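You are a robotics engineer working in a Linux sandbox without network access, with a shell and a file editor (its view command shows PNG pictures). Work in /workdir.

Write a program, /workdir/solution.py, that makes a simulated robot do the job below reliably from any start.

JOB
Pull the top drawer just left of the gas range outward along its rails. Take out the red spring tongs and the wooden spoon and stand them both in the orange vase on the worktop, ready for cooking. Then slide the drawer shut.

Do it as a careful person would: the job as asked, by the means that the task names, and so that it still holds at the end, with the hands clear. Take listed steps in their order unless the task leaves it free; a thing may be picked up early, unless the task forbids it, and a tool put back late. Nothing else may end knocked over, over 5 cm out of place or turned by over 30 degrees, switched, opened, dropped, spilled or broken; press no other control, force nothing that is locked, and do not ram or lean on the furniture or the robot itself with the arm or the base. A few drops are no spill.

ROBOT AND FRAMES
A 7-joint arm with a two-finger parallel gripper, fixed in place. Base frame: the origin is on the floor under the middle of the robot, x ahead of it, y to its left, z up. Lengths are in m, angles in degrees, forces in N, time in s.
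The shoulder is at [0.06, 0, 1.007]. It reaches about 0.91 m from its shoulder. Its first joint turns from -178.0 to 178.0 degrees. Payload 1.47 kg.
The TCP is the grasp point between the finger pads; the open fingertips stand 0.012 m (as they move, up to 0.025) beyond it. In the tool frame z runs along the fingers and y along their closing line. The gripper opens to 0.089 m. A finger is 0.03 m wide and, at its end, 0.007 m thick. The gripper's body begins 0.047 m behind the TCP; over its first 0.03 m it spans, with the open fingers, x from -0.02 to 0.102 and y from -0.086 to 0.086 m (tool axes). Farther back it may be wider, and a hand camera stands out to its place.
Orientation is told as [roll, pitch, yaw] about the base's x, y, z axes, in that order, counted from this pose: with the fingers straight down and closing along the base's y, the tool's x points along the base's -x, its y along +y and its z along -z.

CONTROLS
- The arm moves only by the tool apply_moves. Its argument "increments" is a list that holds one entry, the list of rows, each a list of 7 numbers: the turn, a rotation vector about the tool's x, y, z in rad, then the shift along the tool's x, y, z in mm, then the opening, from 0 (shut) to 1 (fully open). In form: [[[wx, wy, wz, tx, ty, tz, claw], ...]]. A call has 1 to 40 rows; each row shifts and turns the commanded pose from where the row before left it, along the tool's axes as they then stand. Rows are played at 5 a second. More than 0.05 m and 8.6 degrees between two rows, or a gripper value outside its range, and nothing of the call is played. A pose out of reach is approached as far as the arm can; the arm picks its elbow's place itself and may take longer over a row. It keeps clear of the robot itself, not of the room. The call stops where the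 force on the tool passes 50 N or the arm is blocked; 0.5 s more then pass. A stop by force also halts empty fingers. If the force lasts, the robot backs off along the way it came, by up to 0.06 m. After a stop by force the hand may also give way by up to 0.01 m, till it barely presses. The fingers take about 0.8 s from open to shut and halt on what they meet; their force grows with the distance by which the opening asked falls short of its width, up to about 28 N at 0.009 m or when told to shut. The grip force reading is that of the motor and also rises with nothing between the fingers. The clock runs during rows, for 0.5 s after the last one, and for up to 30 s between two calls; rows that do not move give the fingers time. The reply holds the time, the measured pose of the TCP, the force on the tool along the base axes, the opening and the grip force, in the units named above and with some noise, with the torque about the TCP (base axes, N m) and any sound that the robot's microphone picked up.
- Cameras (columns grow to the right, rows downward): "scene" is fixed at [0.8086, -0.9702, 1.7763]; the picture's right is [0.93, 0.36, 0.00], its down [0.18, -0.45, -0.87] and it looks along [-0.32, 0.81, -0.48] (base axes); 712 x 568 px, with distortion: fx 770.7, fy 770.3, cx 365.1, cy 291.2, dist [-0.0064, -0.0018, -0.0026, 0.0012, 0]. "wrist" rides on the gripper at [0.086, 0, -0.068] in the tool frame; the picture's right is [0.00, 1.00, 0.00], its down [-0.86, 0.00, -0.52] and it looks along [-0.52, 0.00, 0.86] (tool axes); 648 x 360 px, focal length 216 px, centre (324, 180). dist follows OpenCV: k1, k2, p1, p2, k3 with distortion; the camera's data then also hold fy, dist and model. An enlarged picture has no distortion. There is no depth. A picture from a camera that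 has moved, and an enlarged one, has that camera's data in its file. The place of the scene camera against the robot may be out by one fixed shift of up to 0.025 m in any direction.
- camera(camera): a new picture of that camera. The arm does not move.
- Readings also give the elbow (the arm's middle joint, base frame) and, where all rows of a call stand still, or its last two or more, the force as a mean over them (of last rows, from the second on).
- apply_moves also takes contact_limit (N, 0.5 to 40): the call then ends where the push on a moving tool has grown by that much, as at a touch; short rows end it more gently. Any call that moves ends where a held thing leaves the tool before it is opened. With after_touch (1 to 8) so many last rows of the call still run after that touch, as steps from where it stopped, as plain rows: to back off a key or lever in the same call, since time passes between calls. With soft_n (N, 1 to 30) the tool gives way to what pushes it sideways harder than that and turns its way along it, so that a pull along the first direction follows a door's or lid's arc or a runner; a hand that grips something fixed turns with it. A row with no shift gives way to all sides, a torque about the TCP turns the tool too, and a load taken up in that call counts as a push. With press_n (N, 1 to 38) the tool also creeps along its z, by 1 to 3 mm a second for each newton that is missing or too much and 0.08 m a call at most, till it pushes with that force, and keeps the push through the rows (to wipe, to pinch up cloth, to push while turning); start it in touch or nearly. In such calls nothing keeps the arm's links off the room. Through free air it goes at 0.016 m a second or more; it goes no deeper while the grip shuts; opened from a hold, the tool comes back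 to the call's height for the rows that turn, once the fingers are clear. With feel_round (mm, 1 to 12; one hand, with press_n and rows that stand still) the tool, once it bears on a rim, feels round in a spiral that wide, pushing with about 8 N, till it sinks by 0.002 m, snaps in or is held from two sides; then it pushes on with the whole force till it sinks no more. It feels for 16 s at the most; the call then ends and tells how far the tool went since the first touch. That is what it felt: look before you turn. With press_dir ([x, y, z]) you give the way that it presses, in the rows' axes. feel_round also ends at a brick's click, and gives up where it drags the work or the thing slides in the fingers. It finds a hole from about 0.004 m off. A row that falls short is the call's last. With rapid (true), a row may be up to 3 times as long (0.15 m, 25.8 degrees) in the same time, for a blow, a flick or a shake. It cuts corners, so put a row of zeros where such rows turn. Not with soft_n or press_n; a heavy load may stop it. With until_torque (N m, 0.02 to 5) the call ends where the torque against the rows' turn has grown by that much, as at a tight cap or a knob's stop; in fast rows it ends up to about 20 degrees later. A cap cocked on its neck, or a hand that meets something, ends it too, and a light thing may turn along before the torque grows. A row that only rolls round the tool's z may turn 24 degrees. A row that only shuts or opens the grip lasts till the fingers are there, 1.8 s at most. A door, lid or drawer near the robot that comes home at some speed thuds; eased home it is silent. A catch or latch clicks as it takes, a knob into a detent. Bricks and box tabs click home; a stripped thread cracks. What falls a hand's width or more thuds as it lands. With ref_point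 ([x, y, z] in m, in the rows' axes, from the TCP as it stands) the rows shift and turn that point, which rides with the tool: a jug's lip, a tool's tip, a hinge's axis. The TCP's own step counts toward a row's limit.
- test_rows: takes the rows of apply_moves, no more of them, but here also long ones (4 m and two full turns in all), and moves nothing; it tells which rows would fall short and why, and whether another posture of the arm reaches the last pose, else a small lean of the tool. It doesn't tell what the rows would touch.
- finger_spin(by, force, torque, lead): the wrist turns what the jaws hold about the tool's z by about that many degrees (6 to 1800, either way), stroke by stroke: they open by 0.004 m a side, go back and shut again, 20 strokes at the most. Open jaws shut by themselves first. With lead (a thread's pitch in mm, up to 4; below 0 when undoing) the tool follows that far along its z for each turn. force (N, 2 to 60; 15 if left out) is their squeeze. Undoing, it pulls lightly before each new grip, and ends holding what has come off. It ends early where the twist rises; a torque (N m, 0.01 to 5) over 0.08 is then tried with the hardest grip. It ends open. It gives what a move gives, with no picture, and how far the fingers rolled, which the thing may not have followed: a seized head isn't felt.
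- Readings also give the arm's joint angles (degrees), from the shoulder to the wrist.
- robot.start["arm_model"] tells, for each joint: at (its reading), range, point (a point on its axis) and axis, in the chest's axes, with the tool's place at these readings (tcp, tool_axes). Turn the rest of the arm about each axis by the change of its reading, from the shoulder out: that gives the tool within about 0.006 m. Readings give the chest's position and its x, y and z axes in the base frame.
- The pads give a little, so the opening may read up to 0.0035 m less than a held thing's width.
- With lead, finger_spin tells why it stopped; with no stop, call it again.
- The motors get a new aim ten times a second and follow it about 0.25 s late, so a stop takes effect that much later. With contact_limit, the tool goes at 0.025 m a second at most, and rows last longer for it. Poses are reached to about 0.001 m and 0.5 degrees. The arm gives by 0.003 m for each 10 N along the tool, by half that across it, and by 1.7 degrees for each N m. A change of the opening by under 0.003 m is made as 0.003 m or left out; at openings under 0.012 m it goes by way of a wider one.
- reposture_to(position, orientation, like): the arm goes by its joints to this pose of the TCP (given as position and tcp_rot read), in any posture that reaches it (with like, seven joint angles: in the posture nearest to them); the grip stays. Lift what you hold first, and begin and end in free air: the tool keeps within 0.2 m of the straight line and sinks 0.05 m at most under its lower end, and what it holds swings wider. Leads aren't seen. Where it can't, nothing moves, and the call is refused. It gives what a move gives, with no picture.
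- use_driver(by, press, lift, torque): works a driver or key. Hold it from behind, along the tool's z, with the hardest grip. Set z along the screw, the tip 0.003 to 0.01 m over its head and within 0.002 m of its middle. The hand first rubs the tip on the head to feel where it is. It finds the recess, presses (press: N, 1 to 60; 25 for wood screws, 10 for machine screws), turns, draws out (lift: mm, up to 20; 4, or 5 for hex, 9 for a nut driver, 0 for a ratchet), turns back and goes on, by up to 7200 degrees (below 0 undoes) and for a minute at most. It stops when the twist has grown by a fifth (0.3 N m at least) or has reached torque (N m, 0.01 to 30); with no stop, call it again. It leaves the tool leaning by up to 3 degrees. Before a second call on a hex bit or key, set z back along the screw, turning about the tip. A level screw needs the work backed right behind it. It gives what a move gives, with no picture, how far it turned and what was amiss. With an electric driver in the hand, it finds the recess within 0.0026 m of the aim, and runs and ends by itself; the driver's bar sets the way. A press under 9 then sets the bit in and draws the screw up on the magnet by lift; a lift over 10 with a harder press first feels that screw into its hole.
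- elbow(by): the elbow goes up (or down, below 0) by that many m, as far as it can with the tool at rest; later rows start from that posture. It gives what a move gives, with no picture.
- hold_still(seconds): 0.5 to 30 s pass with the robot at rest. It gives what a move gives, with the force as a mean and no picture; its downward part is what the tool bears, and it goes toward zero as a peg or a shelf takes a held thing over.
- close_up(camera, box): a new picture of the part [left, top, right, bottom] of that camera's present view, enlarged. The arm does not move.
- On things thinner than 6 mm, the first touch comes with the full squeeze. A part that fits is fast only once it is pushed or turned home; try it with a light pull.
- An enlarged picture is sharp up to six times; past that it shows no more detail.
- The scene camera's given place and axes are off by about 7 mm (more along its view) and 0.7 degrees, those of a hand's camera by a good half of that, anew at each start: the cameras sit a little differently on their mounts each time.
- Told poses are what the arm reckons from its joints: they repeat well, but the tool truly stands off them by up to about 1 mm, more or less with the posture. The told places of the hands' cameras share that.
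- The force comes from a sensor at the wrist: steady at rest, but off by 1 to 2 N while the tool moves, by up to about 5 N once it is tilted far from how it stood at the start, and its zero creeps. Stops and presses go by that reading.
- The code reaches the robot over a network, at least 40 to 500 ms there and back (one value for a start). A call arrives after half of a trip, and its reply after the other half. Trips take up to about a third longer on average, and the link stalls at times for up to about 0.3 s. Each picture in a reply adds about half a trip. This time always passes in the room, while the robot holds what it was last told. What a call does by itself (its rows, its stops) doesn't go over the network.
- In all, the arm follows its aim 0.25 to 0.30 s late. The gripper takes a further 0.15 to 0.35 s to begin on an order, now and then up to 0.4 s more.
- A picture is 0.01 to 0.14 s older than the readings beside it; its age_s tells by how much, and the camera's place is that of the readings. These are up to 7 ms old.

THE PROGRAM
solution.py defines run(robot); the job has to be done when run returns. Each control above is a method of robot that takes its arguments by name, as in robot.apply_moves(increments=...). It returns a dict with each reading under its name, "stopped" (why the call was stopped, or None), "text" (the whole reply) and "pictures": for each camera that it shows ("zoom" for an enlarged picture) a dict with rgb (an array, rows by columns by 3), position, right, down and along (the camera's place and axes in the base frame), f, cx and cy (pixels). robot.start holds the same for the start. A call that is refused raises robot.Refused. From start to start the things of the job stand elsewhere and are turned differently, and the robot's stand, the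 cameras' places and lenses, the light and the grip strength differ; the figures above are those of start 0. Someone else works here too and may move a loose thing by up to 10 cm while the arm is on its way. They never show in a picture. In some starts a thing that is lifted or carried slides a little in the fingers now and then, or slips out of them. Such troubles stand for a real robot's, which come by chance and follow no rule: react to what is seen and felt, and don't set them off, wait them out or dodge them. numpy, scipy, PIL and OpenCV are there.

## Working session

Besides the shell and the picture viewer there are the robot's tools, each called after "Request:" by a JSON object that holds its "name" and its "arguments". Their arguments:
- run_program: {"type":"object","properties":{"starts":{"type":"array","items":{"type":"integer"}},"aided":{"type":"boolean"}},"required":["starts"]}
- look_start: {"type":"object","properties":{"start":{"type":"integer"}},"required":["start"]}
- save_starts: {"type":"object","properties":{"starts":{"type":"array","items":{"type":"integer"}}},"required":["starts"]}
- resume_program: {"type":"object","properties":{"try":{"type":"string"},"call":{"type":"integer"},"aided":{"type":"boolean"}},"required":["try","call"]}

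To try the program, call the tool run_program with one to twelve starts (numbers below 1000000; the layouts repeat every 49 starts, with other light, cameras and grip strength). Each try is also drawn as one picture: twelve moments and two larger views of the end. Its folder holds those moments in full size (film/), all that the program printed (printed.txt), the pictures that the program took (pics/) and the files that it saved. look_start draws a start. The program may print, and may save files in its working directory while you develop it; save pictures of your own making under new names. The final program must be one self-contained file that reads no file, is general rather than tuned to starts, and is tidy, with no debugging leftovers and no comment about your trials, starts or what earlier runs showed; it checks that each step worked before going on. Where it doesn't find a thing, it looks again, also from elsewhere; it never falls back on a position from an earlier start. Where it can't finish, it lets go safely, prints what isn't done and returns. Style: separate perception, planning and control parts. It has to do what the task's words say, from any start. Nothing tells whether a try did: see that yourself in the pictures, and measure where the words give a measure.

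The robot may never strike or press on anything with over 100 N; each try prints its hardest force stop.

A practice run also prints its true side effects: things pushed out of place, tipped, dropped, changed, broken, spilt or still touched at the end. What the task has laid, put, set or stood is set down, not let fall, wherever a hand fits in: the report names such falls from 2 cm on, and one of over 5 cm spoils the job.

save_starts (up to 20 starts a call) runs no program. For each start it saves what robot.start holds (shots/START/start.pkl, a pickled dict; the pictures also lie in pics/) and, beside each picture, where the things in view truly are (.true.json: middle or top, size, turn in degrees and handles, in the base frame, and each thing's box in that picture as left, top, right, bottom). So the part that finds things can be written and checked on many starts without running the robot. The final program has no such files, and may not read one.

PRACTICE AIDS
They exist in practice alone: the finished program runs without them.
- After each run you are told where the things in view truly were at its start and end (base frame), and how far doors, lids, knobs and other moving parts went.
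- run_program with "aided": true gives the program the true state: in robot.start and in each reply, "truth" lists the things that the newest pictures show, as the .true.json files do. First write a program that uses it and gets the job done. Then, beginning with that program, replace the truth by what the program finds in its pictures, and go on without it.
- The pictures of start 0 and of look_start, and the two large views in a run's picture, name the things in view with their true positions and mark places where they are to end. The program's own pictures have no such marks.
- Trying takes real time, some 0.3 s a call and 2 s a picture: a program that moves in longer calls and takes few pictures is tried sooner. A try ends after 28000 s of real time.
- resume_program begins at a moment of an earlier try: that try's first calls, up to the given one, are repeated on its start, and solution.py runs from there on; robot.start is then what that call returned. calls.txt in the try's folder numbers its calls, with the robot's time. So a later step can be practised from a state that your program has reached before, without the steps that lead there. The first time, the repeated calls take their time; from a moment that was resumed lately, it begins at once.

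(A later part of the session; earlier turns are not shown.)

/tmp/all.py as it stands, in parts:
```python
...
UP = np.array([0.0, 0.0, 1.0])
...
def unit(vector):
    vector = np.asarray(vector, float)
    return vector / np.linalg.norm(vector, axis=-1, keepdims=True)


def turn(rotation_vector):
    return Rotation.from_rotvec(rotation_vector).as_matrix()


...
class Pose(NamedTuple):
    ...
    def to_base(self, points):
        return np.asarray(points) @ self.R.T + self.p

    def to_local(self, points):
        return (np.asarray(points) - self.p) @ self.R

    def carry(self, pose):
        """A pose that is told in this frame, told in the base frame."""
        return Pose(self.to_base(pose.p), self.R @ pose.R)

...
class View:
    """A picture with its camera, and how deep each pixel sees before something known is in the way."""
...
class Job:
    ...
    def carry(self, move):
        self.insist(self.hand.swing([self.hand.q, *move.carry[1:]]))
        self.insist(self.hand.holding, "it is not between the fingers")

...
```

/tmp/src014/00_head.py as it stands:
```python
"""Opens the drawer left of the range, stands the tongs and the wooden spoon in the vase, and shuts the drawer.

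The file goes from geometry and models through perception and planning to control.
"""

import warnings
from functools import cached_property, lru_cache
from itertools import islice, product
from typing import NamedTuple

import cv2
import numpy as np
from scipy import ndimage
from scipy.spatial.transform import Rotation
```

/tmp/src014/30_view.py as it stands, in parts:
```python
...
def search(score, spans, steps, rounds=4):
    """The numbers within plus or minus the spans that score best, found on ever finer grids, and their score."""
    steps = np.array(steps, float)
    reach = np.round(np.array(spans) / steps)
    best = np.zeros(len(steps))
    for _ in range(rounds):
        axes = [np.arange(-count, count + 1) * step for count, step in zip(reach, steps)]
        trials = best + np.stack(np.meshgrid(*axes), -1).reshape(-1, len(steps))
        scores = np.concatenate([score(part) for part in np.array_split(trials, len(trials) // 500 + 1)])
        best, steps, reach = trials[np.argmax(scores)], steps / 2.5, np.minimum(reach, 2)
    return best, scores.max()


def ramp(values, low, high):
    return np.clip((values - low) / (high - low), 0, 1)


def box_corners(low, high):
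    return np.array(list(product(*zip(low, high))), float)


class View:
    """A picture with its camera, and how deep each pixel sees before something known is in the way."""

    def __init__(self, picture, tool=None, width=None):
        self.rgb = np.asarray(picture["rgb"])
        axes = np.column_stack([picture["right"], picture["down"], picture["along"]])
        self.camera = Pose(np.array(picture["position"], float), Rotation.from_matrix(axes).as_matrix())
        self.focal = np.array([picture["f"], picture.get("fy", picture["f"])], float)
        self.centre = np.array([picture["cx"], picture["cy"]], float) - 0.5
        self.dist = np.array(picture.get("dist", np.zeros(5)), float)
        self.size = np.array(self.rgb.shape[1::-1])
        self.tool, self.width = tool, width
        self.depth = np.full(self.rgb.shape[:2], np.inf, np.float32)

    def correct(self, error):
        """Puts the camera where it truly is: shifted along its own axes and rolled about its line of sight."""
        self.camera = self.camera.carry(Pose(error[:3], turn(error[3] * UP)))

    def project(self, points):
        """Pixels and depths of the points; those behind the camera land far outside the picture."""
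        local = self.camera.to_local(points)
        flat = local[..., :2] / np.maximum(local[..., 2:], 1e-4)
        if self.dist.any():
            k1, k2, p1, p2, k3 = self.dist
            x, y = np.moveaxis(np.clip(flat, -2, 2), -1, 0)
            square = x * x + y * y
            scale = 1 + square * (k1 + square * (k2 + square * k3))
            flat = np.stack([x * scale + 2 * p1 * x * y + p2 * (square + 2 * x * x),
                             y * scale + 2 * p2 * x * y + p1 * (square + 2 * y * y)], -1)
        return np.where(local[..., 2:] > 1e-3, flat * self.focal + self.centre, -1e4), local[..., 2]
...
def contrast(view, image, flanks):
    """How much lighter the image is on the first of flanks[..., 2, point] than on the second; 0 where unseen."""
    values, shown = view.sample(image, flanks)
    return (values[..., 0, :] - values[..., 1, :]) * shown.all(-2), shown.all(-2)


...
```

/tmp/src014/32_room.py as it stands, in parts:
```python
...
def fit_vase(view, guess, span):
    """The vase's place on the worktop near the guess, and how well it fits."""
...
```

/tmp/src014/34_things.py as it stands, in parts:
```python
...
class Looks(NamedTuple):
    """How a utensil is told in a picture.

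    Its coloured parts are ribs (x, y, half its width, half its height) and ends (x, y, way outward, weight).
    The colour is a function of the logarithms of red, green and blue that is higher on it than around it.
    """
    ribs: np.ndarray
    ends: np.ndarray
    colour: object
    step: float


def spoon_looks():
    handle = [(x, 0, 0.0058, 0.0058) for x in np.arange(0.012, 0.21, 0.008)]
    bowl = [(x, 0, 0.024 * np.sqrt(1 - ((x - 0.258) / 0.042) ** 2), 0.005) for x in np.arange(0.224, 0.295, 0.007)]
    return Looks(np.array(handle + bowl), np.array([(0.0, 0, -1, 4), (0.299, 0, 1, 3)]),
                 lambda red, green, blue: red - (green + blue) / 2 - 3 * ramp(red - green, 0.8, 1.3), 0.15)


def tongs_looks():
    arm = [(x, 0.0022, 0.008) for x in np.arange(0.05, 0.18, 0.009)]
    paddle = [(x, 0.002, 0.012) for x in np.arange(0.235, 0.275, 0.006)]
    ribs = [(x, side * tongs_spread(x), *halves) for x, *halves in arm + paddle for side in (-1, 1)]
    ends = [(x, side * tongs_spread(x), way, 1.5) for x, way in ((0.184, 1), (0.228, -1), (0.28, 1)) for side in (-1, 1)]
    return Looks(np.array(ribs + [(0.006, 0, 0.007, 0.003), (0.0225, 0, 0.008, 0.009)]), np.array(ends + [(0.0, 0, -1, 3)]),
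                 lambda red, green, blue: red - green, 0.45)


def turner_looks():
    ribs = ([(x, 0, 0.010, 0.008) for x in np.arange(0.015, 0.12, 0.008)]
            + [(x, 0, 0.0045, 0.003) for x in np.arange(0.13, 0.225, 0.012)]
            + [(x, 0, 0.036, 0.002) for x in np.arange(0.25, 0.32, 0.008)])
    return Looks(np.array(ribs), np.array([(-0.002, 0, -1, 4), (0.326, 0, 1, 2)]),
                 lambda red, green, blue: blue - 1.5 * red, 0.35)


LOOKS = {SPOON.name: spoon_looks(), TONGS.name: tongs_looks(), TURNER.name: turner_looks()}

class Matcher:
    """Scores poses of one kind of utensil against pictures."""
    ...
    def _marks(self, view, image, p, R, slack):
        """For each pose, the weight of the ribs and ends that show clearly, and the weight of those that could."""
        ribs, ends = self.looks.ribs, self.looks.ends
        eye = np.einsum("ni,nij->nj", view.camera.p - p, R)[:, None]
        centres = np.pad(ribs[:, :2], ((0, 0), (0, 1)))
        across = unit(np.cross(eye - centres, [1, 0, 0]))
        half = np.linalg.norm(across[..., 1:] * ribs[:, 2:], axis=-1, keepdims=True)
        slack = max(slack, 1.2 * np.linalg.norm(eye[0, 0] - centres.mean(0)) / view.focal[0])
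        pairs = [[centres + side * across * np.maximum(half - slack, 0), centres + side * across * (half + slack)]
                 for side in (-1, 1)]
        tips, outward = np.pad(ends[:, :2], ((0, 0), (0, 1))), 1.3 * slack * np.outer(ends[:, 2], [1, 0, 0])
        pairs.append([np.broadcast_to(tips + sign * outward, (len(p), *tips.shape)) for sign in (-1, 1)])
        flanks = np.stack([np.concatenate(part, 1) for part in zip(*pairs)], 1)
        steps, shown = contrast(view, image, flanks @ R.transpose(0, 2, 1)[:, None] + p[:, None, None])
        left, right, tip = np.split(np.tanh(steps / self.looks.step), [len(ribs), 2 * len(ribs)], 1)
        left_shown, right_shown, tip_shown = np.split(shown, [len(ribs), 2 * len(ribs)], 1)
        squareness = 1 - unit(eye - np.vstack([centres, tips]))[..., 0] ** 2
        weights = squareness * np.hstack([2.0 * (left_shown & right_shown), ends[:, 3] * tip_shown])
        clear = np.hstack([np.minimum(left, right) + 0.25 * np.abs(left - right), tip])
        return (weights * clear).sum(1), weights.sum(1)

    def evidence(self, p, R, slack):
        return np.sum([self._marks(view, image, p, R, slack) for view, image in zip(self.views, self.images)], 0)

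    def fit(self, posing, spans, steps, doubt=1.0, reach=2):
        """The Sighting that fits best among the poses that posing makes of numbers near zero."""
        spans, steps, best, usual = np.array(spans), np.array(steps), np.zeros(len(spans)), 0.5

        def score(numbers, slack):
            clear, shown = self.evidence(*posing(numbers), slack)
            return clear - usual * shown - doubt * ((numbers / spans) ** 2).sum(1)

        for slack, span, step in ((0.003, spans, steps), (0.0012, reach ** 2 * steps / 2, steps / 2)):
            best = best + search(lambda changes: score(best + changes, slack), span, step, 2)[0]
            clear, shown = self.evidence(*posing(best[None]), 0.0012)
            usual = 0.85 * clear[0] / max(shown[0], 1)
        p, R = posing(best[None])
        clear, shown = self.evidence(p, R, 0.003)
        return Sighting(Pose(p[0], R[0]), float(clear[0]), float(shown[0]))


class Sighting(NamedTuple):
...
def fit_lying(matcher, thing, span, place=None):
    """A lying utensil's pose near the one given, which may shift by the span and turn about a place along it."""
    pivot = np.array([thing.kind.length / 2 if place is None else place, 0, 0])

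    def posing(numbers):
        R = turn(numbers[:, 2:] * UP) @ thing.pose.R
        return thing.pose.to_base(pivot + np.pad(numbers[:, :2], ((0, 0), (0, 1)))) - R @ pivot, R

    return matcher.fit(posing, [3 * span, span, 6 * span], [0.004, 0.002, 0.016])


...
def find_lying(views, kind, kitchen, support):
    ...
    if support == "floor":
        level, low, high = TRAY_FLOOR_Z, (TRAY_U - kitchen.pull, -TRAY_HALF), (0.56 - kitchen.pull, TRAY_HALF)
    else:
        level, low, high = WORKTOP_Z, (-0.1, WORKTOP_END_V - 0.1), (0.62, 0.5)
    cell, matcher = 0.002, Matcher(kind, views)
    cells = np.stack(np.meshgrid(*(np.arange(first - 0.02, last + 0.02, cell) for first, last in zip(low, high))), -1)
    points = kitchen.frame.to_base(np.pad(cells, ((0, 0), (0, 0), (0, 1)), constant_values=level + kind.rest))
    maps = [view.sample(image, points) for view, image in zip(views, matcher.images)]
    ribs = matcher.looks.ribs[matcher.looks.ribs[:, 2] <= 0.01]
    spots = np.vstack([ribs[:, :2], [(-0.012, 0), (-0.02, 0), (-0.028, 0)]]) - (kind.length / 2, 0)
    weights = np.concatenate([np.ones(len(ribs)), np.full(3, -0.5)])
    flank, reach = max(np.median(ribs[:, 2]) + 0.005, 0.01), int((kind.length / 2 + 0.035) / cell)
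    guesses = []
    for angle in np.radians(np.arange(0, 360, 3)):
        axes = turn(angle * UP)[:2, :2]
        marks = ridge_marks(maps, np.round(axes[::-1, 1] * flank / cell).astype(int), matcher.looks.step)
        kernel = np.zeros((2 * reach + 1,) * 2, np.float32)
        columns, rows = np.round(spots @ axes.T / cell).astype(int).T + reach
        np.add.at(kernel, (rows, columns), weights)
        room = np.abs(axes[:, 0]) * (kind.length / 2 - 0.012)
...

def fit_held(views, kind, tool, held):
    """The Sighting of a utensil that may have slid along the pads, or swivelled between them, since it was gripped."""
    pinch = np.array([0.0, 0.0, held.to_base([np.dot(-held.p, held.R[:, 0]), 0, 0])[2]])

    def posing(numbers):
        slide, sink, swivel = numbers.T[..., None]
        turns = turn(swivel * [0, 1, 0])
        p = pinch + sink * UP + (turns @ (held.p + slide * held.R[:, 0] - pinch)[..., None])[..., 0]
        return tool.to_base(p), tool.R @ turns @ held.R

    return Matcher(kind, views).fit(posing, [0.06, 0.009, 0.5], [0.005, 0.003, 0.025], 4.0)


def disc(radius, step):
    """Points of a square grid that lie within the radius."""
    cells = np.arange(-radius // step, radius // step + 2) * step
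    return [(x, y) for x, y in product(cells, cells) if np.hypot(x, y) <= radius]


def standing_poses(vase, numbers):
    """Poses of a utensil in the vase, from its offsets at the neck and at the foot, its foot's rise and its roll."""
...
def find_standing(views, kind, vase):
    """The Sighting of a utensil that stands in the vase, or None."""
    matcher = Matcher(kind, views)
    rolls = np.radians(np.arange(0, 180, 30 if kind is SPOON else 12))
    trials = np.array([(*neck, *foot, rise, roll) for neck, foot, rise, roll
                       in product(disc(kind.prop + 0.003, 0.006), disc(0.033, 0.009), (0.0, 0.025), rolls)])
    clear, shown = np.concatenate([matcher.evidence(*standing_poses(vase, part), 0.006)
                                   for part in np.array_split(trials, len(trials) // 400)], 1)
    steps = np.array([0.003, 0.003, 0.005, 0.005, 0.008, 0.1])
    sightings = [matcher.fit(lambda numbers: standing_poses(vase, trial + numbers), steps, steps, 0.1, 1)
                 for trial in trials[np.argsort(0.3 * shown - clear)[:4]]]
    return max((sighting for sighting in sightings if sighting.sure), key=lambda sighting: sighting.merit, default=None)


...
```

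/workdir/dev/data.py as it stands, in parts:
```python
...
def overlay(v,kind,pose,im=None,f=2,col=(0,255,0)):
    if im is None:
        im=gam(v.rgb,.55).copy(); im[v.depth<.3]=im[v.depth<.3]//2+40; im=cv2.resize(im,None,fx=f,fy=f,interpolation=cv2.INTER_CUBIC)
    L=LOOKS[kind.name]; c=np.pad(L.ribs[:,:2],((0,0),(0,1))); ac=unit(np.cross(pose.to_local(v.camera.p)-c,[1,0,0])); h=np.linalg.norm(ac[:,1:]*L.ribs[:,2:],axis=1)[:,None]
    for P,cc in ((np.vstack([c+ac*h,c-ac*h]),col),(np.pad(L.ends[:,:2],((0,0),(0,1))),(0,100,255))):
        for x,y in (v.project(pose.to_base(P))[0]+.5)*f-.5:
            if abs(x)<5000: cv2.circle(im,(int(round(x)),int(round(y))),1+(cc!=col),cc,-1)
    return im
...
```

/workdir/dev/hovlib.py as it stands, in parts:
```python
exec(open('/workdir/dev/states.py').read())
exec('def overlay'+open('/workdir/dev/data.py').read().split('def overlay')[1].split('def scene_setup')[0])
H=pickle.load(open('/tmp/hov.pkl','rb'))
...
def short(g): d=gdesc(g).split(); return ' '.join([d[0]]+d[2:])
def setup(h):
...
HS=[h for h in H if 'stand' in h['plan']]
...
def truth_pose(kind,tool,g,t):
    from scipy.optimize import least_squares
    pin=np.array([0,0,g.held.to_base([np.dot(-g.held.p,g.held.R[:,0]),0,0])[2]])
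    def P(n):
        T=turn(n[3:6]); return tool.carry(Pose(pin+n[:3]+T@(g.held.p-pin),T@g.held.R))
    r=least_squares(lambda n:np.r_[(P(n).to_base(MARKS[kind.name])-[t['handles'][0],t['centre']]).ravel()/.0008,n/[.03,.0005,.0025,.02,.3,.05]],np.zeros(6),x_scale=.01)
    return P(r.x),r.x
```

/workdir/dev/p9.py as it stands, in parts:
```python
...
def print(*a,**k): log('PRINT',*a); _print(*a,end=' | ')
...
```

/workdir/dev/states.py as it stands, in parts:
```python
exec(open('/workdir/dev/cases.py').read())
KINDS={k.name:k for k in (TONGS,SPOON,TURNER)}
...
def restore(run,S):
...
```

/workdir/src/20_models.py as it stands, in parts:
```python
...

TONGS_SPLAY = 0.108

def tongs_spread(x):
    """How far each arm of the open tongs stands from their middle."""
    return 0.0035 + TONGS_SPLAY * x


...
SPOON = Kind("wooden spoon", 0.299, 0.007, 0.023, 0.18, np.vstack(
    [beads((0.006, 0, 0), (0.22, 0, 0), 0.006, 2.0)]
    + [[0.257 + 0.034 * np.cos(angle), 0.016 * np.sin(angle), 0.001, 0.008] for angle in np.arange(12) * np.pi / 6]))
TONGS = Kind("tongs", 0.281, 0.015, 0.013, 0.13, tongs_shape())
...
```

```bash
cd /workdir && python3 - <<'EOF'
p='src/34_things.py'; s=open(p).read()
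s=s.replace("Its coloured parts are ribs (x, y, half its width, half its height) and ends (x, y, way outward, weight).",
            "Its coloured parts are ribs (x, y, z, half its width, half its height) and ends (x, y, z, way outward, weight).")
a=s.index('def spoon_looks'); b=s.index('LOOKS =')
s=s[:a]+'''def spoon_looks():
    handle = [(x, 0, 0, 0.0064 - 0.0078 * x, 0.0064 - 0.0078 * x) for x in np.arange(0.012, 0.21, 0.008)]
    bowl = [(x, 0, 0.003, 0.024 * np.sqrt(1 - ((x - 0.257) / 0.042) ** 2), 0.005) for x in np.arange(0.224, 0.295, 0.007)]
    return Looks(np.array(handle + bowl), np.array([(0.0, 0, 0, -1, 4), (0.299, 0, 0.003, 1, 3)]),
                 lambda red, green, blue: red - (green + blue) / 2 - 3 * ramp(red - green, 0.8, 1.3), 0.15)


def tongs_looks():
    arm = [(x, 0.002, 0.0095) for x in np.arange(0.05, 0.18, 0.009)]
    paddle = [(x, 0.002, 0.015 * np.sqrt(1 - ((x - 0.258) / 0.028) ** 2)) for x in np.arange(0.236, 0.275, 0.006)]
    ribs = [(x, side * tongs_spread(x), 0, *halves) for x, *halves in arm + paddle for side in (-1, 1)]
    ends = [(x, side * tongs_spread(x), 0, way, 1.5) for x, way in ((0.184, 1), (0.228, -1), (0.28, 1)) for side in (-1, 1)]
    return Looks(np.array(ribs + [(0.006, 0, 0, 0.007, 0.003), (0.0225, 0, 0, 0.008, 0.009)]),
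                 np.array(ends + [(0.0, 0, 0, -1, 3)]), lambda red, green, blue: red - green, 0.45)


def turner_looks():
    ribs = ([(x, 0, 0, 0.010, 0.008) for x in np.arange(0.015, 0.12, 0.008)]
            + [(x, 0, 0, 0.0045, 0.003) for x in np.arange(0.13, 0.225, 0.012)]
            + [(x, 0, 0, 0.036, 0.002) for x in np.arange(0.25, 0.32, 0.008)])
    return Looks(np.array(ribs), np.array([(-0.002, 0, 0, -1, 4), (0.326, 0, 0, 1, 2)]),
                 lambda red, green, blue: blue - 1.5 * red, 0.35)


'''+s[b:]
s=s.replace("centres = np.pad(ribs[:, :2], ((0, 0), (0, 1)))","centres = ribs[:, :3]")
s=s.replace("across[..., 1:] * ribs[:, 2:]","across[..., 1:] * ribs[:, 3:]")
s=s.replace("tips, outward = np.pad(ends[:, :2], ((0, 0), (0, 1))), 1.3 * slack * np.outer(ends[:, 2], [1, 0, 0])","tips, outward = ends[:, :3], 1.3 * slack * np.outer(ends[:, 3], [1, 0, 0])")
s=s.replace("ends[:, 3] * tip_shown","ends[:, 4] * tip_shown")
s=s.replace("matcher.looks.ribs[matcher.looks.ribs[:, 2] <= 0.01]","matcher.looks.ribs[matcher.looks.ribs[:, 3] <= 0.01]").replace("np.median(ribs[:, 2]) + 0.005","np.median(ribs[:, 3]) + 0.005")
s=s.replace('''        p, R = posing(best[None])
        clear, shown = self.evidence(p, R, 0.003)
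        return Sighting(Pose(p[0], R[0]), float(clear[0]), float(shown[0]))
''','''        return best

    def sighting(self, posing, numbers):
        p, R = posing(numbers[None])
        clear, shown = self.evidence(p, R, 0.003)
        return Sighting(Pose(p[0], R[0]), float(clear[0]), float(shown[0]))

    def _edges(self, view, image, pose, reach):
        """Points of the outline in the utensil's frame, each with the plane through the camera in which it shows.

        A plane is given by its normal, which is the longer the more exactly the edge can be told.
        """
        ribs, ends = self.looks.ribs, self.looks.ends
        eye = pose.to_local(view.camera.p)
        across = unit(np.cross(eye - ribs[:, :3], [1, 0, 0]))
        half = np.linalg.norm(across[:, 1:] * ribs[:, 3:], axis=1, keepdims=True)
        points = np.vstack([ribs[:, :3] - half * across, ribs[:, :3] + half * across, ends[:, :3]])
        outward = np.vstack([-across, across, np.outer(ends[:, 3], [2, 0, 0])])
        pixel = np.linalg.norm(eye - points, axis=1) / view.focal[0]
        offsets = np.linspace(-reach, reach, 41)
        tried = points[:, None] + offsets[:, None] * outward[:, None]
        flank = (np.maximum(pixel, 0.0004)[:, None] * outward)[:, None]
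        steps, shown = contrast(view, image, pose.to_base(np.stack([tried - flank, tried + flank], 1)))
        best = np.argmax(steps * (1 - 0.3 * (offsets / reach) ** 2), 1)
        rays = unit(tried[np.arange(len(points)), best] - eye)
        normals = unit(outward - rays * (outward * rays).sum(1, keepdims=True))
        clarity = ramp(steps.max(1) / self.looks.step, 0.25, 0.8) * shown.all(1)
        return points, normals @ pose.R.T * (clarity / np.hypot(0.0007, 0.7 * pixel))[:, None]

    def refine(self, posing, numbers, doubts):
        """Improves the numbers by the edges near the outline; each is expected within about its doubt of zero.

        Each camera is allowed to be a little off its place, too.
        """
        doubts = np.concatenate([doubts, np.repeat([view.doubt for view in self.views], 3)])
        count, state = len(numbers), np.pad(numbers, (0, 3 * len(self.views)))

        def poses(state):
            p, R = posing(state[None, :count])
            return [Pose(p[0] + shift, R[0]) for shift in state[count:].reshape(-1, 3)]

        def misses(state, edges):
            parts = [((pose.to_base(points) - view.camera.p) * normals).sum(1)
                     for view, pose, (points, normals) in zip(self.views, poses(state), edges)]
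            return np.concatenate(parts + [state / doubts])

        for reach in (0.005, 0.003, 0.002):
            edges = [self._edges(view, image, pose, reach + view.doubt * (reach > 0.004))
                     for view, image, pose in zip(self.views, self.images, poses(state))]
            state = least_squares(misses, state, x_scale=doubts, loss="cauchy", f_scale=1.5, args=(edges,)).x
        return state[:count]
''')
s=s.replace('''"""The Sighting that fits best among the poses that posing makes of numbers near zero."""''','''"""The numbers near zero of which posing makes the pose that fits best."""''')
s=s.replace("    return matcher.fit(posing, [3 * span, span, 6 * span], [0.004, 0.002, 0.016])","    return matcher.sighting(posing, matcher.fit(posing, [3 * span, span, 6 * span], [0.004, 0.002, 0.016]))")
a=s.index('def fit_held'); b=s.index('def disc')
s=s[:a]+'''def fit_held(views, kind, tool, held):
    """The Sighting of a utensil that may have slid along the pads, or swivelled between them, since it was gripped."""
    pinch = np.array([0.0, 0.0, held.to_base([np.dot(-held.p, held.R[:, 0]), 0, 0])[2]])
    axis = held.R[:, 0]

    def posing(numbers):
        slide, sink, swivel, aside, skew, roll = np.pad(numbers, ((0, 0), (0, 6 - numbers.shape[1]))).T[..., None]
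        turns = turn(swivel * [0, 1, 0]) @ turn(skew * held.R[:, 2] + roll * axis)
        p = pinch + sink * UP + aside * [0, 1, 0] + (turns @ (held.p + slide * axis - pinch)[..., None])[..., 0]
        return tool.to_base(p), tool.R @ turns @ held.R

    matcher = Matcher(kind, views)
    rough = matcher.fit(posing, [0.06, 0.009, 0.5], [0.005, 0.003, 0.025], 4.0)
    doubts = np.array([0.008, 0.0015, 0.1, 0.0005, 0.02, 0.02 if kind is TONGS else 0.1])
    fits = [matcher.sighting(posing, matcher.refine(posing, np.pad(start, (0, 3)), doubts)) for start in (np.zeros(3), rough)]
    return fits[int(fits[1].merit > fits[0].merit + 2)]


'''+s[b:]
s=s.replace('''    sightings = [matcher.fit(lambda numbers: standing_poses(vase, trial + numbers), steps, steps, 0.1, 1)
                 for trial in trials[np.argsort(0.3 * shown - clear)[:4]]]
''','''    posing = partial(standing_poses, vase)
    doubts = [kind.prop / 2, kind.prop / 2, 0.02, 0.02, 0.01, 10]
    sightings = [matcher.sighting(posing, matcher.refine(
        posing, trial + matcher.fit(lambda numbers: posing(trial + numbers), steps, steps, 0.1, 1), doubts))
        for trial in trials[np.argsort(0.3 * shown - clear)[:4]]]
''')
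open(p,'w').write(s)
p='src/00_head.py'; s=open(p).read()
s=s.replace("import cached_property, lru_cache","import cached_property, lru_cache, partial").replace("from scipy.spatial","from scipy.optimize import least_squares\nfrom scipy.spatial")
open(p,'w').write(s)
p='src/20_models.py'; s=open(p).read()
s=s.replace("TONGS_SPLAY = 0.108","TONGS_SPLAY = 0.104").replace("return 0.0035 + TONGS_SPLAY * x","return 0.0047 + TONGS_SPLAY * x")
open(p,'w').write(s)
p='src/30_view.py'; s=open(p).read()
s=s.replace("        self.tool, self.width = tool, width\n","        self.tool, self.width = tool, width\n        self.doubt = 0.004 if tool is None else 0.0008\n")
open(p,'w').write(s)
p='dev/data.py'; s=open(p).read()
s=s.replace("c=np.pad(L.ribs[:,:2],((0,0),(0,1)))","c=L.ribs[:,:3]").replace("L.ribs[:,2:]","L.ribs[:,3:]").replace("np.pad(L.ends[:,:2],((0,0),(0,1)))","L.ends[:,:3]")
open(p,'w').write(s)
EOF
cat > /tmp/t21.py <<'EOF'
exec(open('/workdir/dev/hovlib.py').read())
E=[]
for i,h in enumerate(HS):
    if len(sys.argv)>1 and i%2!=int(sys.argv[1]): continue
    kind,tool,W,Z,g,vase,t=setup(h); P,n=truth_pose(kind,tool,g,t)
    if kind is SPOON: pass
    t0=time.time(); f=lambda Q:(P.to_local(Q.p)*1e3).round().astype(int)
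    s=fit_held([Z,W],kind,tool,g.held); dt=time.time()-t0; w=fit_held([W],kind,tool,g.held)
    print('%2d'%i,h['run'][9:],kind.name[0],short(g),'z%.2f'%tool.p[2],'prior',f(tool.carry(g.held)),'both',f(s.pose),'%.0f/%.0f'%(s.clear,s.shown),'wrist',f(w.pose),'%.0f/%.0f'%(w.clear,w.shown))
EOF
export OMP_NUM_THREADS=1; (python3 /tmp/t21.py 0 > /tmp/o1.txt 2>&1 &  python3 /tmp/t21.py 1 > /tmp/o2.txt 2>&1; wait); sort -n /tmp/o1.txt /tmp/o2.txt | sed 's/  */ /g'
```

```text
 0 57 t L215 t10 c-1 r0 z1.33 prior [-3 -5 11] both [ 0 -1 2] 80/120 wrist [ 0 -2 3] 40/41
 1 57 t L215 t10 c-1 r0 z1.13 prior [-3 -3 1] both [ 1 -5 5] 26/30 wrist [-1 -7 -4] 5/7
 2 57 w L190 t30 c1 r0 z1.31 prior [ 2 -1 0] both [22 2 3] 37/58 wrist [ 0 2 -3] 8/8
 3 57 w L190 t30 c1 r0 z1.12 prior [ 2 1 -1] both [ 6 -1 0] 14/28 wrist [ 2 -1 -6] 8/8
 4 59 t L195 t-10 c1 r0 z1.30 prior [ 2 -3 -2] both [ 2 -1 2] 44/98 wrist [ 0 -2 -2] 35/36
 5 59 t L195 t-10 c1 r0 z1.11 prior [ 1 -4 -1] both [ 0 -1 2] 53/61 wrist [-1 -2 -2] 32/33
 6 60 t L215 t10 c-1 r0 z1.33 prior [-1 -9 8] both [ 1 -2 1] 63/92 wrist [ 2 -5 12] 34/34
 7 60 t L215 t10 c-1 r0 z1.32 prior [-1 -6 9] both [1 2 2] 59/88 wrist [ 2 -3 14] 33/34
 8 60 t L215 t10 c-1 r0 z1.13 prior [-2 -6 9] both [-3 -5 6] 11/17 wrist [10 -7 60] 4/6
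 9 60 w L200 t-10 c-1 r0 z1.31 prior [0 1 0] both [-33 -1 10] -5/49 wrist [-47 -1 3] 11/12
10 60 w L200 t-10 c-1 r0 z1.12 prior [-1 1 -9] both [-1 0 4] 9/11 wrist [-2 1 -3] 0/0
11 61 t L195 t-0 c-1 r0 z1.30 prior [ 0 -2 8] both [-10 0 8] 74/105 wrist [ 2 -1 -4] 33/34
12 61 t L195 t-0 c-1 r0 z1.11 prior [ 0 -2 9] both [ 3 -1 40] 33/34 wrist [6 2 4] 1/1
13 61 w L200 t10 c1 r0 z1.31 prior [-3 -2 11] both [-16 -1 8] 5/16 wrist [-20 -3 -58] 1/5
14 61 w L200 t10 c1 r0 z1.11 prior [-3 -1 12] both [ 3 -1 14] 19/22 wrist [-23 -1 7] 5/13
15 64 t L195 t-0 c-1 r0 z1.29 prior [ 0 1 17] both [2 0 4] 42/88 wrist [ 1 0 -1] 34/35
16 64 t L195 t-0 c-1 r0 z1.25 prior [ 0 1 16] both [1 0 3] 46/79 wrist [ 2 -1 3] 33/34
17 64 t L195 t-0 c-1 r0 z1.29 prior [ 0 1 15] both [ 2 -3 14] 52/83 wrist [ 1 0 -1] 34/34
18 64 t L195 t-0 c-1 r0 z1.22 prior [ 0 0 16] both [ 1 -3 5] 47/70 wrist [-1 -1 2] 32/32
19 64 t L195 t-0 c-1 r0 z1.29 prior [ 6 0 10] both [ 1 -2 4] 51/84 wrist [ 2 -2 6] 30/32
20 64 t L195 t-0 c-1 r0 z1.23 prior [ 5 -1 7] both [ 1 -3 3] 45/68 wrist [ 1 -3 6] 30/32
21 64 t L195 t-0 c-1 r0 z1.30 prior [5 1 5] both [ 1 -2 4] 44/83 wrist [ 2 -1 4] 31/32
22 64 t L195 t-0 c-1 r0 z1.23 prior [5 0 5] both [ 1 -2 5] 45/68 wrist [ 3 -2 5] 30/31
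23 64 t L195 t-0 c-1 r0 z1.30 prior [5 1 2] both [ 1 -2 4] 48/83 wrist [ 2 -2 1] 30/31
24 64 t L195 t-0 c-1 r0 z1.12 prior [ 4 -1 -2] both [ 0 -6 12] 22/29 wrist [ 4 -1 -4] 0/0
25 64 w L200 t-10 c-1 r0 z1.30 prior [ 2 0 39] both [-5 0 2] 10/58 wrist [28 0 8] 17/17
26 64 w L200 t-10 c-1 r0 z1.30 prior [ 2 0 39] both [-5 -1 3] 17/58 wrist [28 0 22] 16/16
27 64 w L200 t-10 c-1 r0 z1.12 prior [ 1 1 34] both [ 1 0 -23] 21/22 wrist [ 1 1 34] 0/0
28 65 t L195 t10 c1 r0 z1.31 prior [-1 1 -2] both [ 3 4 -4] 42/67 wrist [3 3 1] 26/29
29 65 t L195 t10 c1 r0 z1.12 prior [-2 -2 0] both [ 2 -2 13] 38/46 wrist [ 2 -2 5] 26/27
30 68 t L195 t-0 c-1 r0 z1.31 prior [ 6 -2 17] both [2 0 8] 65/73 wrist [3 0 7] 34/35
31 68 t L195 t-0 c-1 r0 z1.32 prior [ 2 0 16] both [-12 3 -7] 63/75 wrist [ 1 0 -1] 34/34
32 68 t L195 t-0 c-1 r0 z1.11 prior [ 4 -2 12] both [-1 0 25] 25/26 wrist [ 5 -2 9] 0/0
33 70 t L195 t-10 c-1 r24 z1.30 prior [ 2 2 12] both [0 3 0] 96/110 wrist [ 2 6 10] 29/31
34 70 t L195 t-10 c-1 r24 z1.30 prior [ 2 3 13] both [-1 4 1] 97/112 wrist [ 3 7 10] 28/31
35 70 t L195 t-10 c-1 r24 z1.11 prior [ 3 2 12] both [ 3 0 19] 20/32 wrist [ 3 2 12] 0/0
36 71 t L195 t10 c-1 r0 z1.29 prior [-4 2 20] both [ 0 -1 7] 53/89 wrist [-2 1 -3] 44/45
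37 71 t L195 t10 c-1 r0 z1.21 prior [-4 1 16] both [-2 -1 4] 54/71 wrist [ 0 -1 -1] 43/43
38 71 t L195 t10 c-1 r0 z1.29 prior [ 2 0 10] both [ 0 -2 4] 41/84 wrist [ 0 -1 2] 41/42
39 71 t L195 t10 c-1 r0 z1.30 prior [ 4 1 11] both [ 1 -1 6] 40/86 wrist [1 0 4] 41/42
40 71 t L195 t10 c-1 r0 z1.25 prior [3 2 9] both [0 1 4] 45/77 wrist [0 1 1] 41/42
41 71 t L195 t10 c-1 r0 z1.30 prior [ 4 1 11] both [ 0 -1 6] 41/88 wrist [1 0 3] 41/42
42 71 t L195 t10 c-1 r0 z1.25 prior [ 4 1 10] both [0 0 5] 44/79 wrist [0 0 1] 41/42
43 71 t L195 t10 c-1 r0 z1.30 prior [ 4 2 11] both [0 0 6] 42/89 wrist [0 1 2] 41/42
44 71 t L195 t10 c-1 r0 z1.12 prior [ 4 1 -4] both [ 5 1 13] 17/20 wrist [ 3 1 -6] 2/3
45 71 w L200 t-10 c-1 r0 z1.30 prior [ 1 2 -3] both [ 1 1 -1] 17/45 wrist [6 1 1] 15/15
46 71 w L200 t-10 c-1 r0 z1.11 prior [ 2 2 25] both [ 1 0 -27] 18/18 wrist [ 2 2 25] 0/0
47 72 t L215 t-0 c-1 r0 z1.31 prior [ 5 13 35] both [ 32 13 128] 23/61 wrist [0 6 1] 33/34
48 72 t L215 t-0 c-1 r0 z1.27 prior [ 4 16 37] both [ 40 19 138] 27/44 wrist [ 0 8 -1] 33/34
49 72 t L215 t-0 c-1 r0 z1.31 prior [ 6 15 37] both [ 36 14 136] 25/54 wrist [-1 7 -1] 32/34
50 72 t L195 t10 c-1 r0 z1.30 prior [-4 6 -5] both [-15 6 12] 74/88 wrist [-1 8 1] 35/35
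51 72 t L195 t10 c-1 r0 z1.31 prior [-5 4 -5] both [-15 4 14] 72/86 wrist [0 7 2] 34/35
52 72 t L195 t10 c-1 r0 z1.30 prior [-4 6 -7] both [ 0 8 -1] 28/60 wrist [0 8 0] 34/35
53 72 t L195 t10 c-1 r0 z1.22 prior [-4 5 -7] both [-16 7 0] 51/61 wrist [-1 6 -6] 36/37
54 72 t L195 t10 c-1 r0 z1.30 prior [ 0 7 -11] both [ 0 8 -5] 53/76 wrist [ 1 9 -1] 33/34
55 72 t L195 t10 c-1 r0 z1.31 prior [ -1 6 -10] both [-3 6 -2] 64/88 wrist [0 9 1] 33/35
56 72 t L195 t10 c-1 r0 z1.11 prior [ -1 6 -10] both [ 1 11 8] 30/30 wrist [ 4 12 -5] 1/1
57 72 w L200 t30 c1 r0 z1.31 prior [-5 4 -5] both [ 5 3 -2] 30/38 wrist [ -3 3 -38] -0/2
58 72 w L200 t30 c1 r0 z1.12 prior [-6 6 -5] both [ -3 13 -34] -1/4 wrist [ 7 6 -54] 0/0
59 76 t L195 t-0 c-1 r0 z1.29 prior [5 3 4] both [3 5 3] 31/59 wrist [ 2 3 -3] 34/34
60 76 t L195 t-0 c-1 r0 z1.12 prior [5 4 3] both [ 8 5 -15] -8/29 wrist [5 4 3] 0/0
61 76 w L200 t-10 c-1 r0 z1.31 prior [-3 3 -3] both [-6 1 -6] 18/32 wrist [-6 2 -6] 14/14
62 76 w L200 t-10 c-1 r0 z1.30 prior [-3 4 -4] both [ 5 2 -8] 27/32 wrist [-3 2 -6] 16/16
63 76 w L200 t-10 c-1 r0 z1.30 prior [-2 3 -3] both [-3 3 -6] 20/34 wrist [-2 2 -6] 16/16
64 76 w L200 t-10 c-1 r0 z1.19 prior [ -1 2 -17] both [ 7 3 -29] 28/32 wrist [-8 1 -9] 10/11
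65 76 w L200 t-10 c-1 r0 z1.29 prior [ -2 3 -17] both [-8 1 -7] 19/38 wrist [-7 2 -6] 13/13
66 76 w L200 t-10 c-1 r0 z1.29 prior [ -3 2 -16] both [ 4 0 -6] 34/37 wrist [-8 1 -3] 13/13
67 76 w L190 t-10 c-1 r0 z1.30 prior [5 4 3] both [7 3 0] 20/47 wrist [7 3 0] 15/15
68 76 w L190 t-10 c-1 r0 z1.17 prior [ 8 5 12] both [ 7 3 -20] 33/33 wrist [ 8 3 -5] 9/13
69 76 w L190 t-10 c-1 r0 z1.30 prior [ 9 4 12] both [12 2 1] 22/32 wrist [11 2 0] 16/16
70 76 w L200 t10 c1 r0 z1.30 prior [-1 2 -2] both [ -9 -1 -31] 3/12 wrist [-1 1 -8] 14/14
71 76 w L200 t10 c1 r0 z1.30 prior [-1 3 -2] both [8 1 3] 17/24 wrist [-11 -3 -61] 2/7
72 76 w L200 t10 c1 r0 z1.18 prior [-1 1 -3] both [ 5 1 -4] 15/18 wrist [-33 -18 -17] 4/10
73 76 w L200 t10 c1 r0 z1.30 prior [ -2 2 -15] both [ 3 2 -2] 22/25 wrist [-37 -2 -17] 1/11
74 77 t L195 t-10 c-1 r24 z1.30 prior [ 3 3 10] both [-1 3 -1] 77/109 wrist [1 4 4] 29/33
75 77 t L195 t-10 c-1 r24 z1.31 prior [ 4 1 13] both [0 1 2] 77/108 wrist [2 2 8] 29/33
76 77 t L195 t-10 c-1 r24 z1.11 prior [ 3 1 11] both [-1 0 24] 20/29 wrist [ 3 1 11] 0/0
```

```bash
cd /workdir && cat > /tmp/t22.py <<'EOF'
exec(open('/workdir/dev/hovlib.py').read())
seen=set(); ims=[]
for i,h in enumerate(HS):
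    kind,tool,W,Z,g,vase,t=setup(h); key=(h['run'],h['plan'],tool.p[2]<1.16)
    if key in seen: continue
    seen.add(key); P,n=truth_pose(kind,tool,g,t); M=Matcher(kind,[Z]); C=Z.camera.R
    def posing(n):
        T=turn(n[:,2:]*C[:,2]); mid=P.to_base([.2,0,0]); return mid+T@(P.p-mid)+n[:,:2]@C[:,:2].T,T@P.R
    b=M.fit(posing,[.02,.02,.05],[.002,.002,.02],1.0); s=M.sighting(posing,b)
    Z2=View(h['zoom']); Z2.camera=Z.camera; v,match=fit_vase(Z2,vase,.02)
    print(i,h['run'][9:],kind.name[0],'z%.2f'%tool.p[2],'shift',(b[:2]*1e3).round(1),'rot %.1f'%np.degrees(b[2]),'%.0f/%.0f'%(s.clear,s.shown),'vase shift',(((v-vase)@C)[:2]*1e3).round(1),'off',(h['scene']@C*1e3).round(),'dist %.2f'%np.linalg.norm(Z.camera.p-vase),'f %.0f'%Z.focal[0])
EOF
OMP_NUM_THREADS=1 python3 /tmp/t22.py; cat src/32_room.py
```

```text
0 57 t z1.33 shift [ 1.4 -1.4] rot 0.8 40/79 vase shift [ 0.2 -1.2] off [-17.  -7.   4.] dist 1.30 f 1095
1 57 t z1.13 shift [ 2.6 -4.8] rot -1.0 20/24 vase shift [ 0.3 -0.5] off [-17.  -7.   4.] dist 1.30 f 1095
2 57 w z1.31 shift [  5.  -15.2] rot 1.4 35/49 vase shift [-0.1 -0.5] off [-17.  -7.   4.] dist 1.30 f 1095
3 57 w z1.12 shift [-0.8 -0.8] rot 1.0 13/19 vase shift [-0.2 -0.2] off [-17.  -7.   4.] dist 1.30 f 1095
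4 59 t z1.30 shift [-5.2 -8.2] rot -0.6 40/64 vase shift [-4.2 -2.1] off [13. -8.  3.] dist 1.57 f 1349
5 59 t z1.11 shift [-3.8 -4.6] rot 0.5 28/30 vase shift [-3.4  1.4] off [13. -8.  3.] dist 1.57 f 1349
6 60 t z1.33 shift [ 3.6 -5.2] rot 0.7 42/57 vase shift [ 1.3 -0.4] off [17. -1. -5.] dist 1.18 f 951
8 60 t z1.13 shift [ 3.2 -1.2] rot 0.7 12/12 vase shift [1.6 0.1] off [17. -1. -5.] dist 1.18 f 951
9 60 w z1.31 shift [ 1.2 -3.6] rot 0.2 40/43 vase shift [ 1.4 -0.2] off [17. -1. -5.] dist 1.18 f 951
10 60 w z1.12 shift [ 2.  -3.6] rot 0.0 9/12 vase shift [ 1.2 -0.1] off [17. -1. -5.] dist 1.18 f 951
11 61 t z1.30 shift [4.  0.2] rot 0.9 67/69 vase shift [-0.7  2.8] off [ 4. -8. -1.] dist 1.35 f 1195
12 61 t z1.11 shift [ 2.  -0.2] rot 0.5 30/30 vase shift [-0.5  3.3] off [ 4. -8. -1.] dist 1.35 f 1195
13 61 w z1.31 shift [ 1.4 -0.4] rot -1.8 0/0 vase shift [0.1 3.1] off [ 4. -8. -1.] dist 1.35 f 1195
14 61 w z1.11 shift [ 0.4 -1.2] rot 0.0 4/4 vase shift [-0.1  2.8] off [ 4. -8. -1.] dist 1.35 f 1195
15 64 t z1.29 shift [ 5.6 -0.8] rot 0.2 41/54 vase shift [1.8 0.1] off [22. -5. -1.] dist 1.36 f 1173
24 64 t z1.12 shift [ 1.2 -1.4] rot 0.1 27/27 vase shift [2.3 1.3] off [22. -5. -1.] dist 1.36 f 1173
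25 64 w z1.30 shift [ 4.6 -1. ] rot 1.0 41/41 vase shift [ 1.7 -0.1] off [22. -5. -1.] dist 1.36 f 1173
27 64 w z1.12 shift [7.2 1.8] rot -2.5 20/21 vase shift [1.4 0.8] off [22. -5. -1.] dist 1.36 f 1173
28 65 t z1.31 shift [ 3.4 -0.4] rot 2.8 21/36 vase shift [-1.  -0.4] off [23.  8.  5.] dist 1.18 f 965
29 65 t z1.12 shift [ 1.6 -5.6] rot -0.1 17/19 vase shift [-1.3  2.6] off [23.  8.  5.] dist 1.18 f 965
30 68 t z1.31 shift [ 2.4 -2.2] rot 0.1 33/37 vase shift [0.7 1.7] off [-10.   6.   3.] dist 1.25 f 1022
32 68 t z1.11 shift [0.4 1.6] rot -0.1 21/22 vase shift [0.4 1. ] off [-10.   6.   3.] dist 1.25 f 1022
33 70 t z1.30 shift [-1.6 -2. ] rot 0.0 71/77 vase shift [ 0.9 -1. ] off [-14.  -2.   2.] dist 1.58 f 1400
35 70 t z1.11 shift [-0.4 -3.2] rot 1.0 30/30 vase shift [ 1.2 -0.7] off [-14.  -2.   2.] dist 1.58 f 1400
36 71 t z1.29 shift [6.2 3.2] rot 3.2 30/49 vase shift [ 2.  -0.6] off [21. 25. -5.] dist 1.28 f 1041
44 71 t z1.12 shift [6.6 0.2] rot -0.6 15/17 vase shift [ 1.7 -1.7] off [21. 25. -5.] dist 1.28 f 1041
45 71 w z1.30 shift [3.8 3.4] rot -1.0 27/30 vase shift [ 1.3 -1.4] off [21. 25. -5.] dist 1.28 f 1041
46 71 w z1.11 shift [ 6.6 -1.6] rot -3.9 18/18 vase shift [ 1.5 -1.6] off [21. 25. -5.] dist 1.28 f 1041
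47 72 t z1.31 shift [3.6 1.2] rot 3.8 30/33 vase shift [ 1.  -0.5] off [17.  4. -3.] dist 1.34 f 1139
50 72 t z1.30 shift [3.6 4. ] rot 4.0 41/42 vase shift [ 0.5 -0.4] off [17.  4. -3.] dist 1.34 f 1139
56 72 t z1.11 shift [2.6 1. ] rot 2.1 29/29 vase shift [0.7 0.7] off [17.  4. -3.] dist 1.34 f 1139
57 72 w z1.31 shift [2.4 4.6] rot 1.0 33/35 vase shift [ 0.9 -1.1] off [17.  4. -3.] dist 1.34 f 1139
58 72 w z1.12 shift [4.4 0.8] rot 0.8 4/4 vase shift [0.4 0.6] off [17.  4. -3.] dist 1.34 f 1139
59 76 t z1.29 shift [-3.6 -2.2] rot 2.1 25/26 vase shift [-5.1  0.1] off [-19. -28.   2.] dist 1.37 f 1168
60 76 t z1.12 shift [-2.6 -0.4] rot 0.1 29/29 vase shift [-4.4 -1.8] off [-19. -28.   2.] dist 1.37 f 1168
61 76 w z1.31 shift [-3.2 -2.8] rot 0.3 16/16 vase shift [-6.1  2. ] off [-19. -28.   2.] dist 1.37 f 1168
67 76 w z1.30 shift [-4.4 -2.6] rot 0.8 28/28 vase shift [-5.9 -0.7] off [-19. -28.   2.] dist 1.37 f 1168
70 76 w z1.30 shift [-4.6 -3.6] rot 0.1 7/7 vase shift [-5.2 -0.6] off [-19. -28.   2.] dist 1.37 f 1168
74 77 t z1.30 shift [1.2 5.6] rot 0.0 52/76 vase shift [ 0.4 -1. ] off [-6. -1.  2.] dist 1.22 f 1012
76 77 t z1.11 shift [-0.8  0.8] rot 1.7 27/27 vase shift [ 0.5 -1.6] off [-6. -1.  2.] dist 1.22 f 1012
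# ======================================================================
# Perception: the vase, the worktop and the drawer
# ======================================================================

VASE_LEVELS = np.linspace(0, VASE_HEIGHT, 30)
VASE_RADII = np.interp(VASE_LEVELS, *VASE_PROFILE.T)


def beside_vase(eye, points, vase):
    """How far the rays from the eye through points[..., point] pass outside the vase; negative if they meet it."""
    rays = unit(points - eye)[..., None, :]
    rings = np.stack(np.broadcast_arrays(vase[..., 0:1], vase[..., 1:2], WORKTOP_Z + VASE_LEVELS), -1) - eye
    rings = rings[..., None, :, :]
    misses = (rings * rays).sum(-1, keepdims=True) * rays - rings
    across = unit(np.cross(rays, UP + 1e-6))
    sideways, upward = (misses * across).sum(-1), (misses * np.cross(across, rays)).sum(-1)
    flattening = np.maximum(np.abs(rays[..., 2]), 0.12)
    scaled = np.hypot(sideways, upward / flattening) + 1e-9
    return ((scaled - VASE_RADII) * scaled / (np.hypot(sideways, upward / flattening ** 2) + 1e-9)).min(-1)


def vase_match(view, vase, shifts, spread):
    """How well the orange in the picture fills the vase's silhouette when that is shifted; 1 at best."""
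    middle = np.array([*vase[:2], WORKTOP_Z + VASE_HEIGHT / 2])
    axes = tool_axes(middle - view.camera.p, UP + 0.01)
    cells = np.arange(-0.15, 0.15, max(0.004, spread / 3))
    points = middle + np.stack(np.meshgrid(cells, cells), -1).reshape(-1, 2) @ axes[:, :2].T
    outside = beside_vase(view.camera.p, points, vase)
    near = np.abs(outside) < spread
    inside = 1 - 2 * ramp(outside[near], -0.002, 0.002)
    values, shown = view.sample(view.orange, points[near] + shifts[:, None])
    return ((2 * values - 1) * inside * shown).sum(1) / np.maximum(shown.sum(1), 0.6 * len(inside))


def fit_vase(view, guess, span):
    """The vase's place on the worktop near the guess, and how well it fits."""
    vase, match = np.array([*guess[:2], WORKTOP_Z]), 0.0
    for span, spread in ((span, 0.03), (0.008, 0.012), (0.003, 0.008)):
        shift, match = search(lambda shifts: vase_match(view, vase, shifts @ np.eye(3)[:2], spread),
                              [span] * 2, [min(span / 3, 0.008)] * 2, 3)
        vase = vase + [*shift, 0]
    return vase, match


def find_vase(view):
    """The place of the orange patch that is most like the vase, or None."""
    _, _, stats, centres = cv2.connectedComponentsWithStats(((view.warmth > 0.5) & (view.grey > 25)).astype(np.uint8))
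    largest = [1 + i for i in np.argsort(-stats[1:, cv2.CC_STAT_AREA])[:4] if stats[1 + i, cv2.CC_STAT_AREA] > 150]
    guesses = [view.camera.p + ray * (WORKTOP_Z + 0.08 - view.camera.p[2]) / min(ray[2], -1e-3)
               for ray in view.rays(centres[largest])]
    fits = [fit_vase(view, guess, 0.07) for guess in guesses if np.linalg.norm(guess[:2]) < 1.3]
    vase, match = max(fits, key=lambda fit: fit[1], default=(None, 0))
    return vase if match > 0.35 else None


def scene_camera_offset(view, vase):
    """How far the scene camera stands off its told place, from where it sees the vase whose place is known."""
    across = tool_axes(vase + VASE_HEIGHT / 2 * UP - view.camera.p, UP)[:, :2].T
    offset, _ = search(lambda shifts: vase_match(view, vase, -shifts @ across, 0.025), [0.06] * 2, [0.006] * 2)
    return offset @ across


WORKTOP_OUTLINE = Outline.of(
    ((WORKTOP_EDGE_U, WORKTOP_END_V + 0.02, WORKTOP_Z), (WORKTOP_EDGE_U, 0.28, WORKTOP_Z), 24, (1, 0, 0)),
    ((0.04, WORKTOP_END_V, WORKTOP_Z), (0.50, WORKTOP_END_V, WORKTOP_Z), 24, (0, 1, 0)))
CUPBOARD_OUTLINE = Outline.of(((FRONT_U[0], -0.18, PLINTH_Z), (FRONT_U[0], 0.6, PLINTH_Z), 12, (-2, 0, 1)),
                              ((FRONT_U[0], WORKTOP_END_V, 0.15), (FRONT_U[0], WORKTOP_END_V, 0.7), 12, (0, 1, 0)))


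def on_trial(places, points):
    """Points told in the kitchen's axes, for each of the kitchen's trial places (x, y and angle)."""
    x, y, angle = places.T.reshape(3, -1, *[1] * (points.ndim - 1))
    u, v, z = np.moveaxis(points, -1, 0)
    return np.stack(np.broadcast_arrays(x + u * np.cos(angle) - v * np.sin(angle),
                                        y + u * np.sin(angle) + v * np.cos(angle), z), -1)


def kitchen_match(view, image, places, reach):
    """How well each trial place explains the light worktop and cupboards beside the dark range and floor."""
    light = np.array([(u, v, WORKTOP_Z) for u in (0.035, 0.12, 0.25, 0.42) for v in (-0.18, -0.1, 0.05, 0.22)])
    dark = np.array([(u, v, WORKTOP_Z + 0.02) for u in (0.07, 0.18, 0.3, 0.45) for v in (-0.26, -0.36, -0.55)])
    match = 0
    for points, sign in ((light, 1), (dark, -1)):
        values, shown = view.sample(image, on_trial(places, points))
        match = match + (sign * (2 * ramp(values, -1.1, -0.4) - 1) * shown).mean(-1)
    front, end = np.split(contrast(view, image, on_trial(places, WORKTOP_OUTLINE.flanks(reach)))[0], 2, -1)
    cupboards = contrast(view, image, on_trial(places, CUPBOARD_OUTLINE.flanks(1.5 * reach)))[0]
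    x, y = (view.camera.p[:2] - places[:, :2]).T
    facing = ramp(x * np.cos(places[:, 2]) + y * np.sin(places[:, 2]), 0.03, -0.08)
    return (match + np.clip(end, -1, 1).mean(-1) + (1 - facing) * np.clip(2 * front, -1, 1).mean(-1)
            + facing * (np.clip(np.minimum(5 * front, 2.5 - 2.5 * front), -1, 1).mean(-1) + np.clip(2 * cupboards, -1, 1).mean(-1)))


def find_kitchen(views, vase):
    """Roughly the kitchen's place (x, y and angle), given that the vase stands on the worktop."""
    images = [np.log(cv2.GaussianBlur(view.grey, (0, 0), 1.2) + 10) for view in views]
    images = [image - np.percentile(image[np.isinf(view.depth)], 92) for view, image in zip(views, images)]

    def score(places, reach):
        return sum(kitchen_match(view, image, places, reach) for view, image in zip(views, images))

    u, v, angle = (axis.ravel() for axis in np.meshgrid(
        np.arange(0.04, 0.60, 0.025), np.arange(-0.17, 0.45, 0.025), np.radians(np.arange(0, 360, 4))))
    places = np.column_stack([vase[0] - u * np.cos(angle) + v * np.sin(angle),
                              vase[1] - u * np.sin(angle) - v * np.cos(angle), angle])
    places = places[places[:, 0] * np.cos(angle) + places[:, 1] * np.sin(angle) > 0.15]
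    scores = np.concatenate([score(part, 0.025) for part in np.array_split(places, len(places) // 2000 + 1)])
    fits = [(search(lambda shifts: score(place + shifts, 0.015), [0.024, 0.024, 0.05], [0.008, 0.008, 0.017], 2), place)
            for place in places[np.argsort(-scores)[:16]]]
    (shift, match), place = max(fits, key=lambda fit: fit[0][1])
    return place + shift, match


def fit_kitchen(view, place, span):
    """The kitchen's place from the worktop's front edge and end, and how clearly each of the two shows."""
    image = np.log(view.grey + 10)
    for image, reach, span, step in ((image, 0.005, span, 0.004), (view.grey / 100, 0.0015, 0.004, 0.001)):
        def steps(places):
            return contrast(view, image, on_trial(places, WORKTOP_OUTLINE.flanks(reach)))[0]

        place = place + search(lambda shifts: steps(place + shifts).mean(-1), [span, span, 2.5 * span], [step, step, 2.5 * step], 3)[0]
    return place, (steps(place[None]) > 0.15).reshape(2, -1).mean(1)


def measure_pull(view, kitchen, span):
    """How far the drawer is out, from the outer edge of its white front, or None if that does not show."""
    flanks = Outline.of(((FRONT_U[0], -0.2, FRONT_TOP_Z), (FRONT_U[0], 0.2, FRONT_TOP_Z), 40, (1, 0, 0))).flanks(0.0015)

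    def steps(pulls):
        points = kitchen.frame.to_base(flanks) - pulls[:, :, None, None] * kitchen.u
        return np.clip(contrast(view, view.logs[2], points)[0], -1, 1)

    pull = kitchen.pull + search(lambda changes: steps(kitchen.pull + changes).mean(-1), [span], [0.001], 2)[0]
    return float(pull[0]) if (steps(pull[None]) > 0.3).sum() >= 12 else None
```

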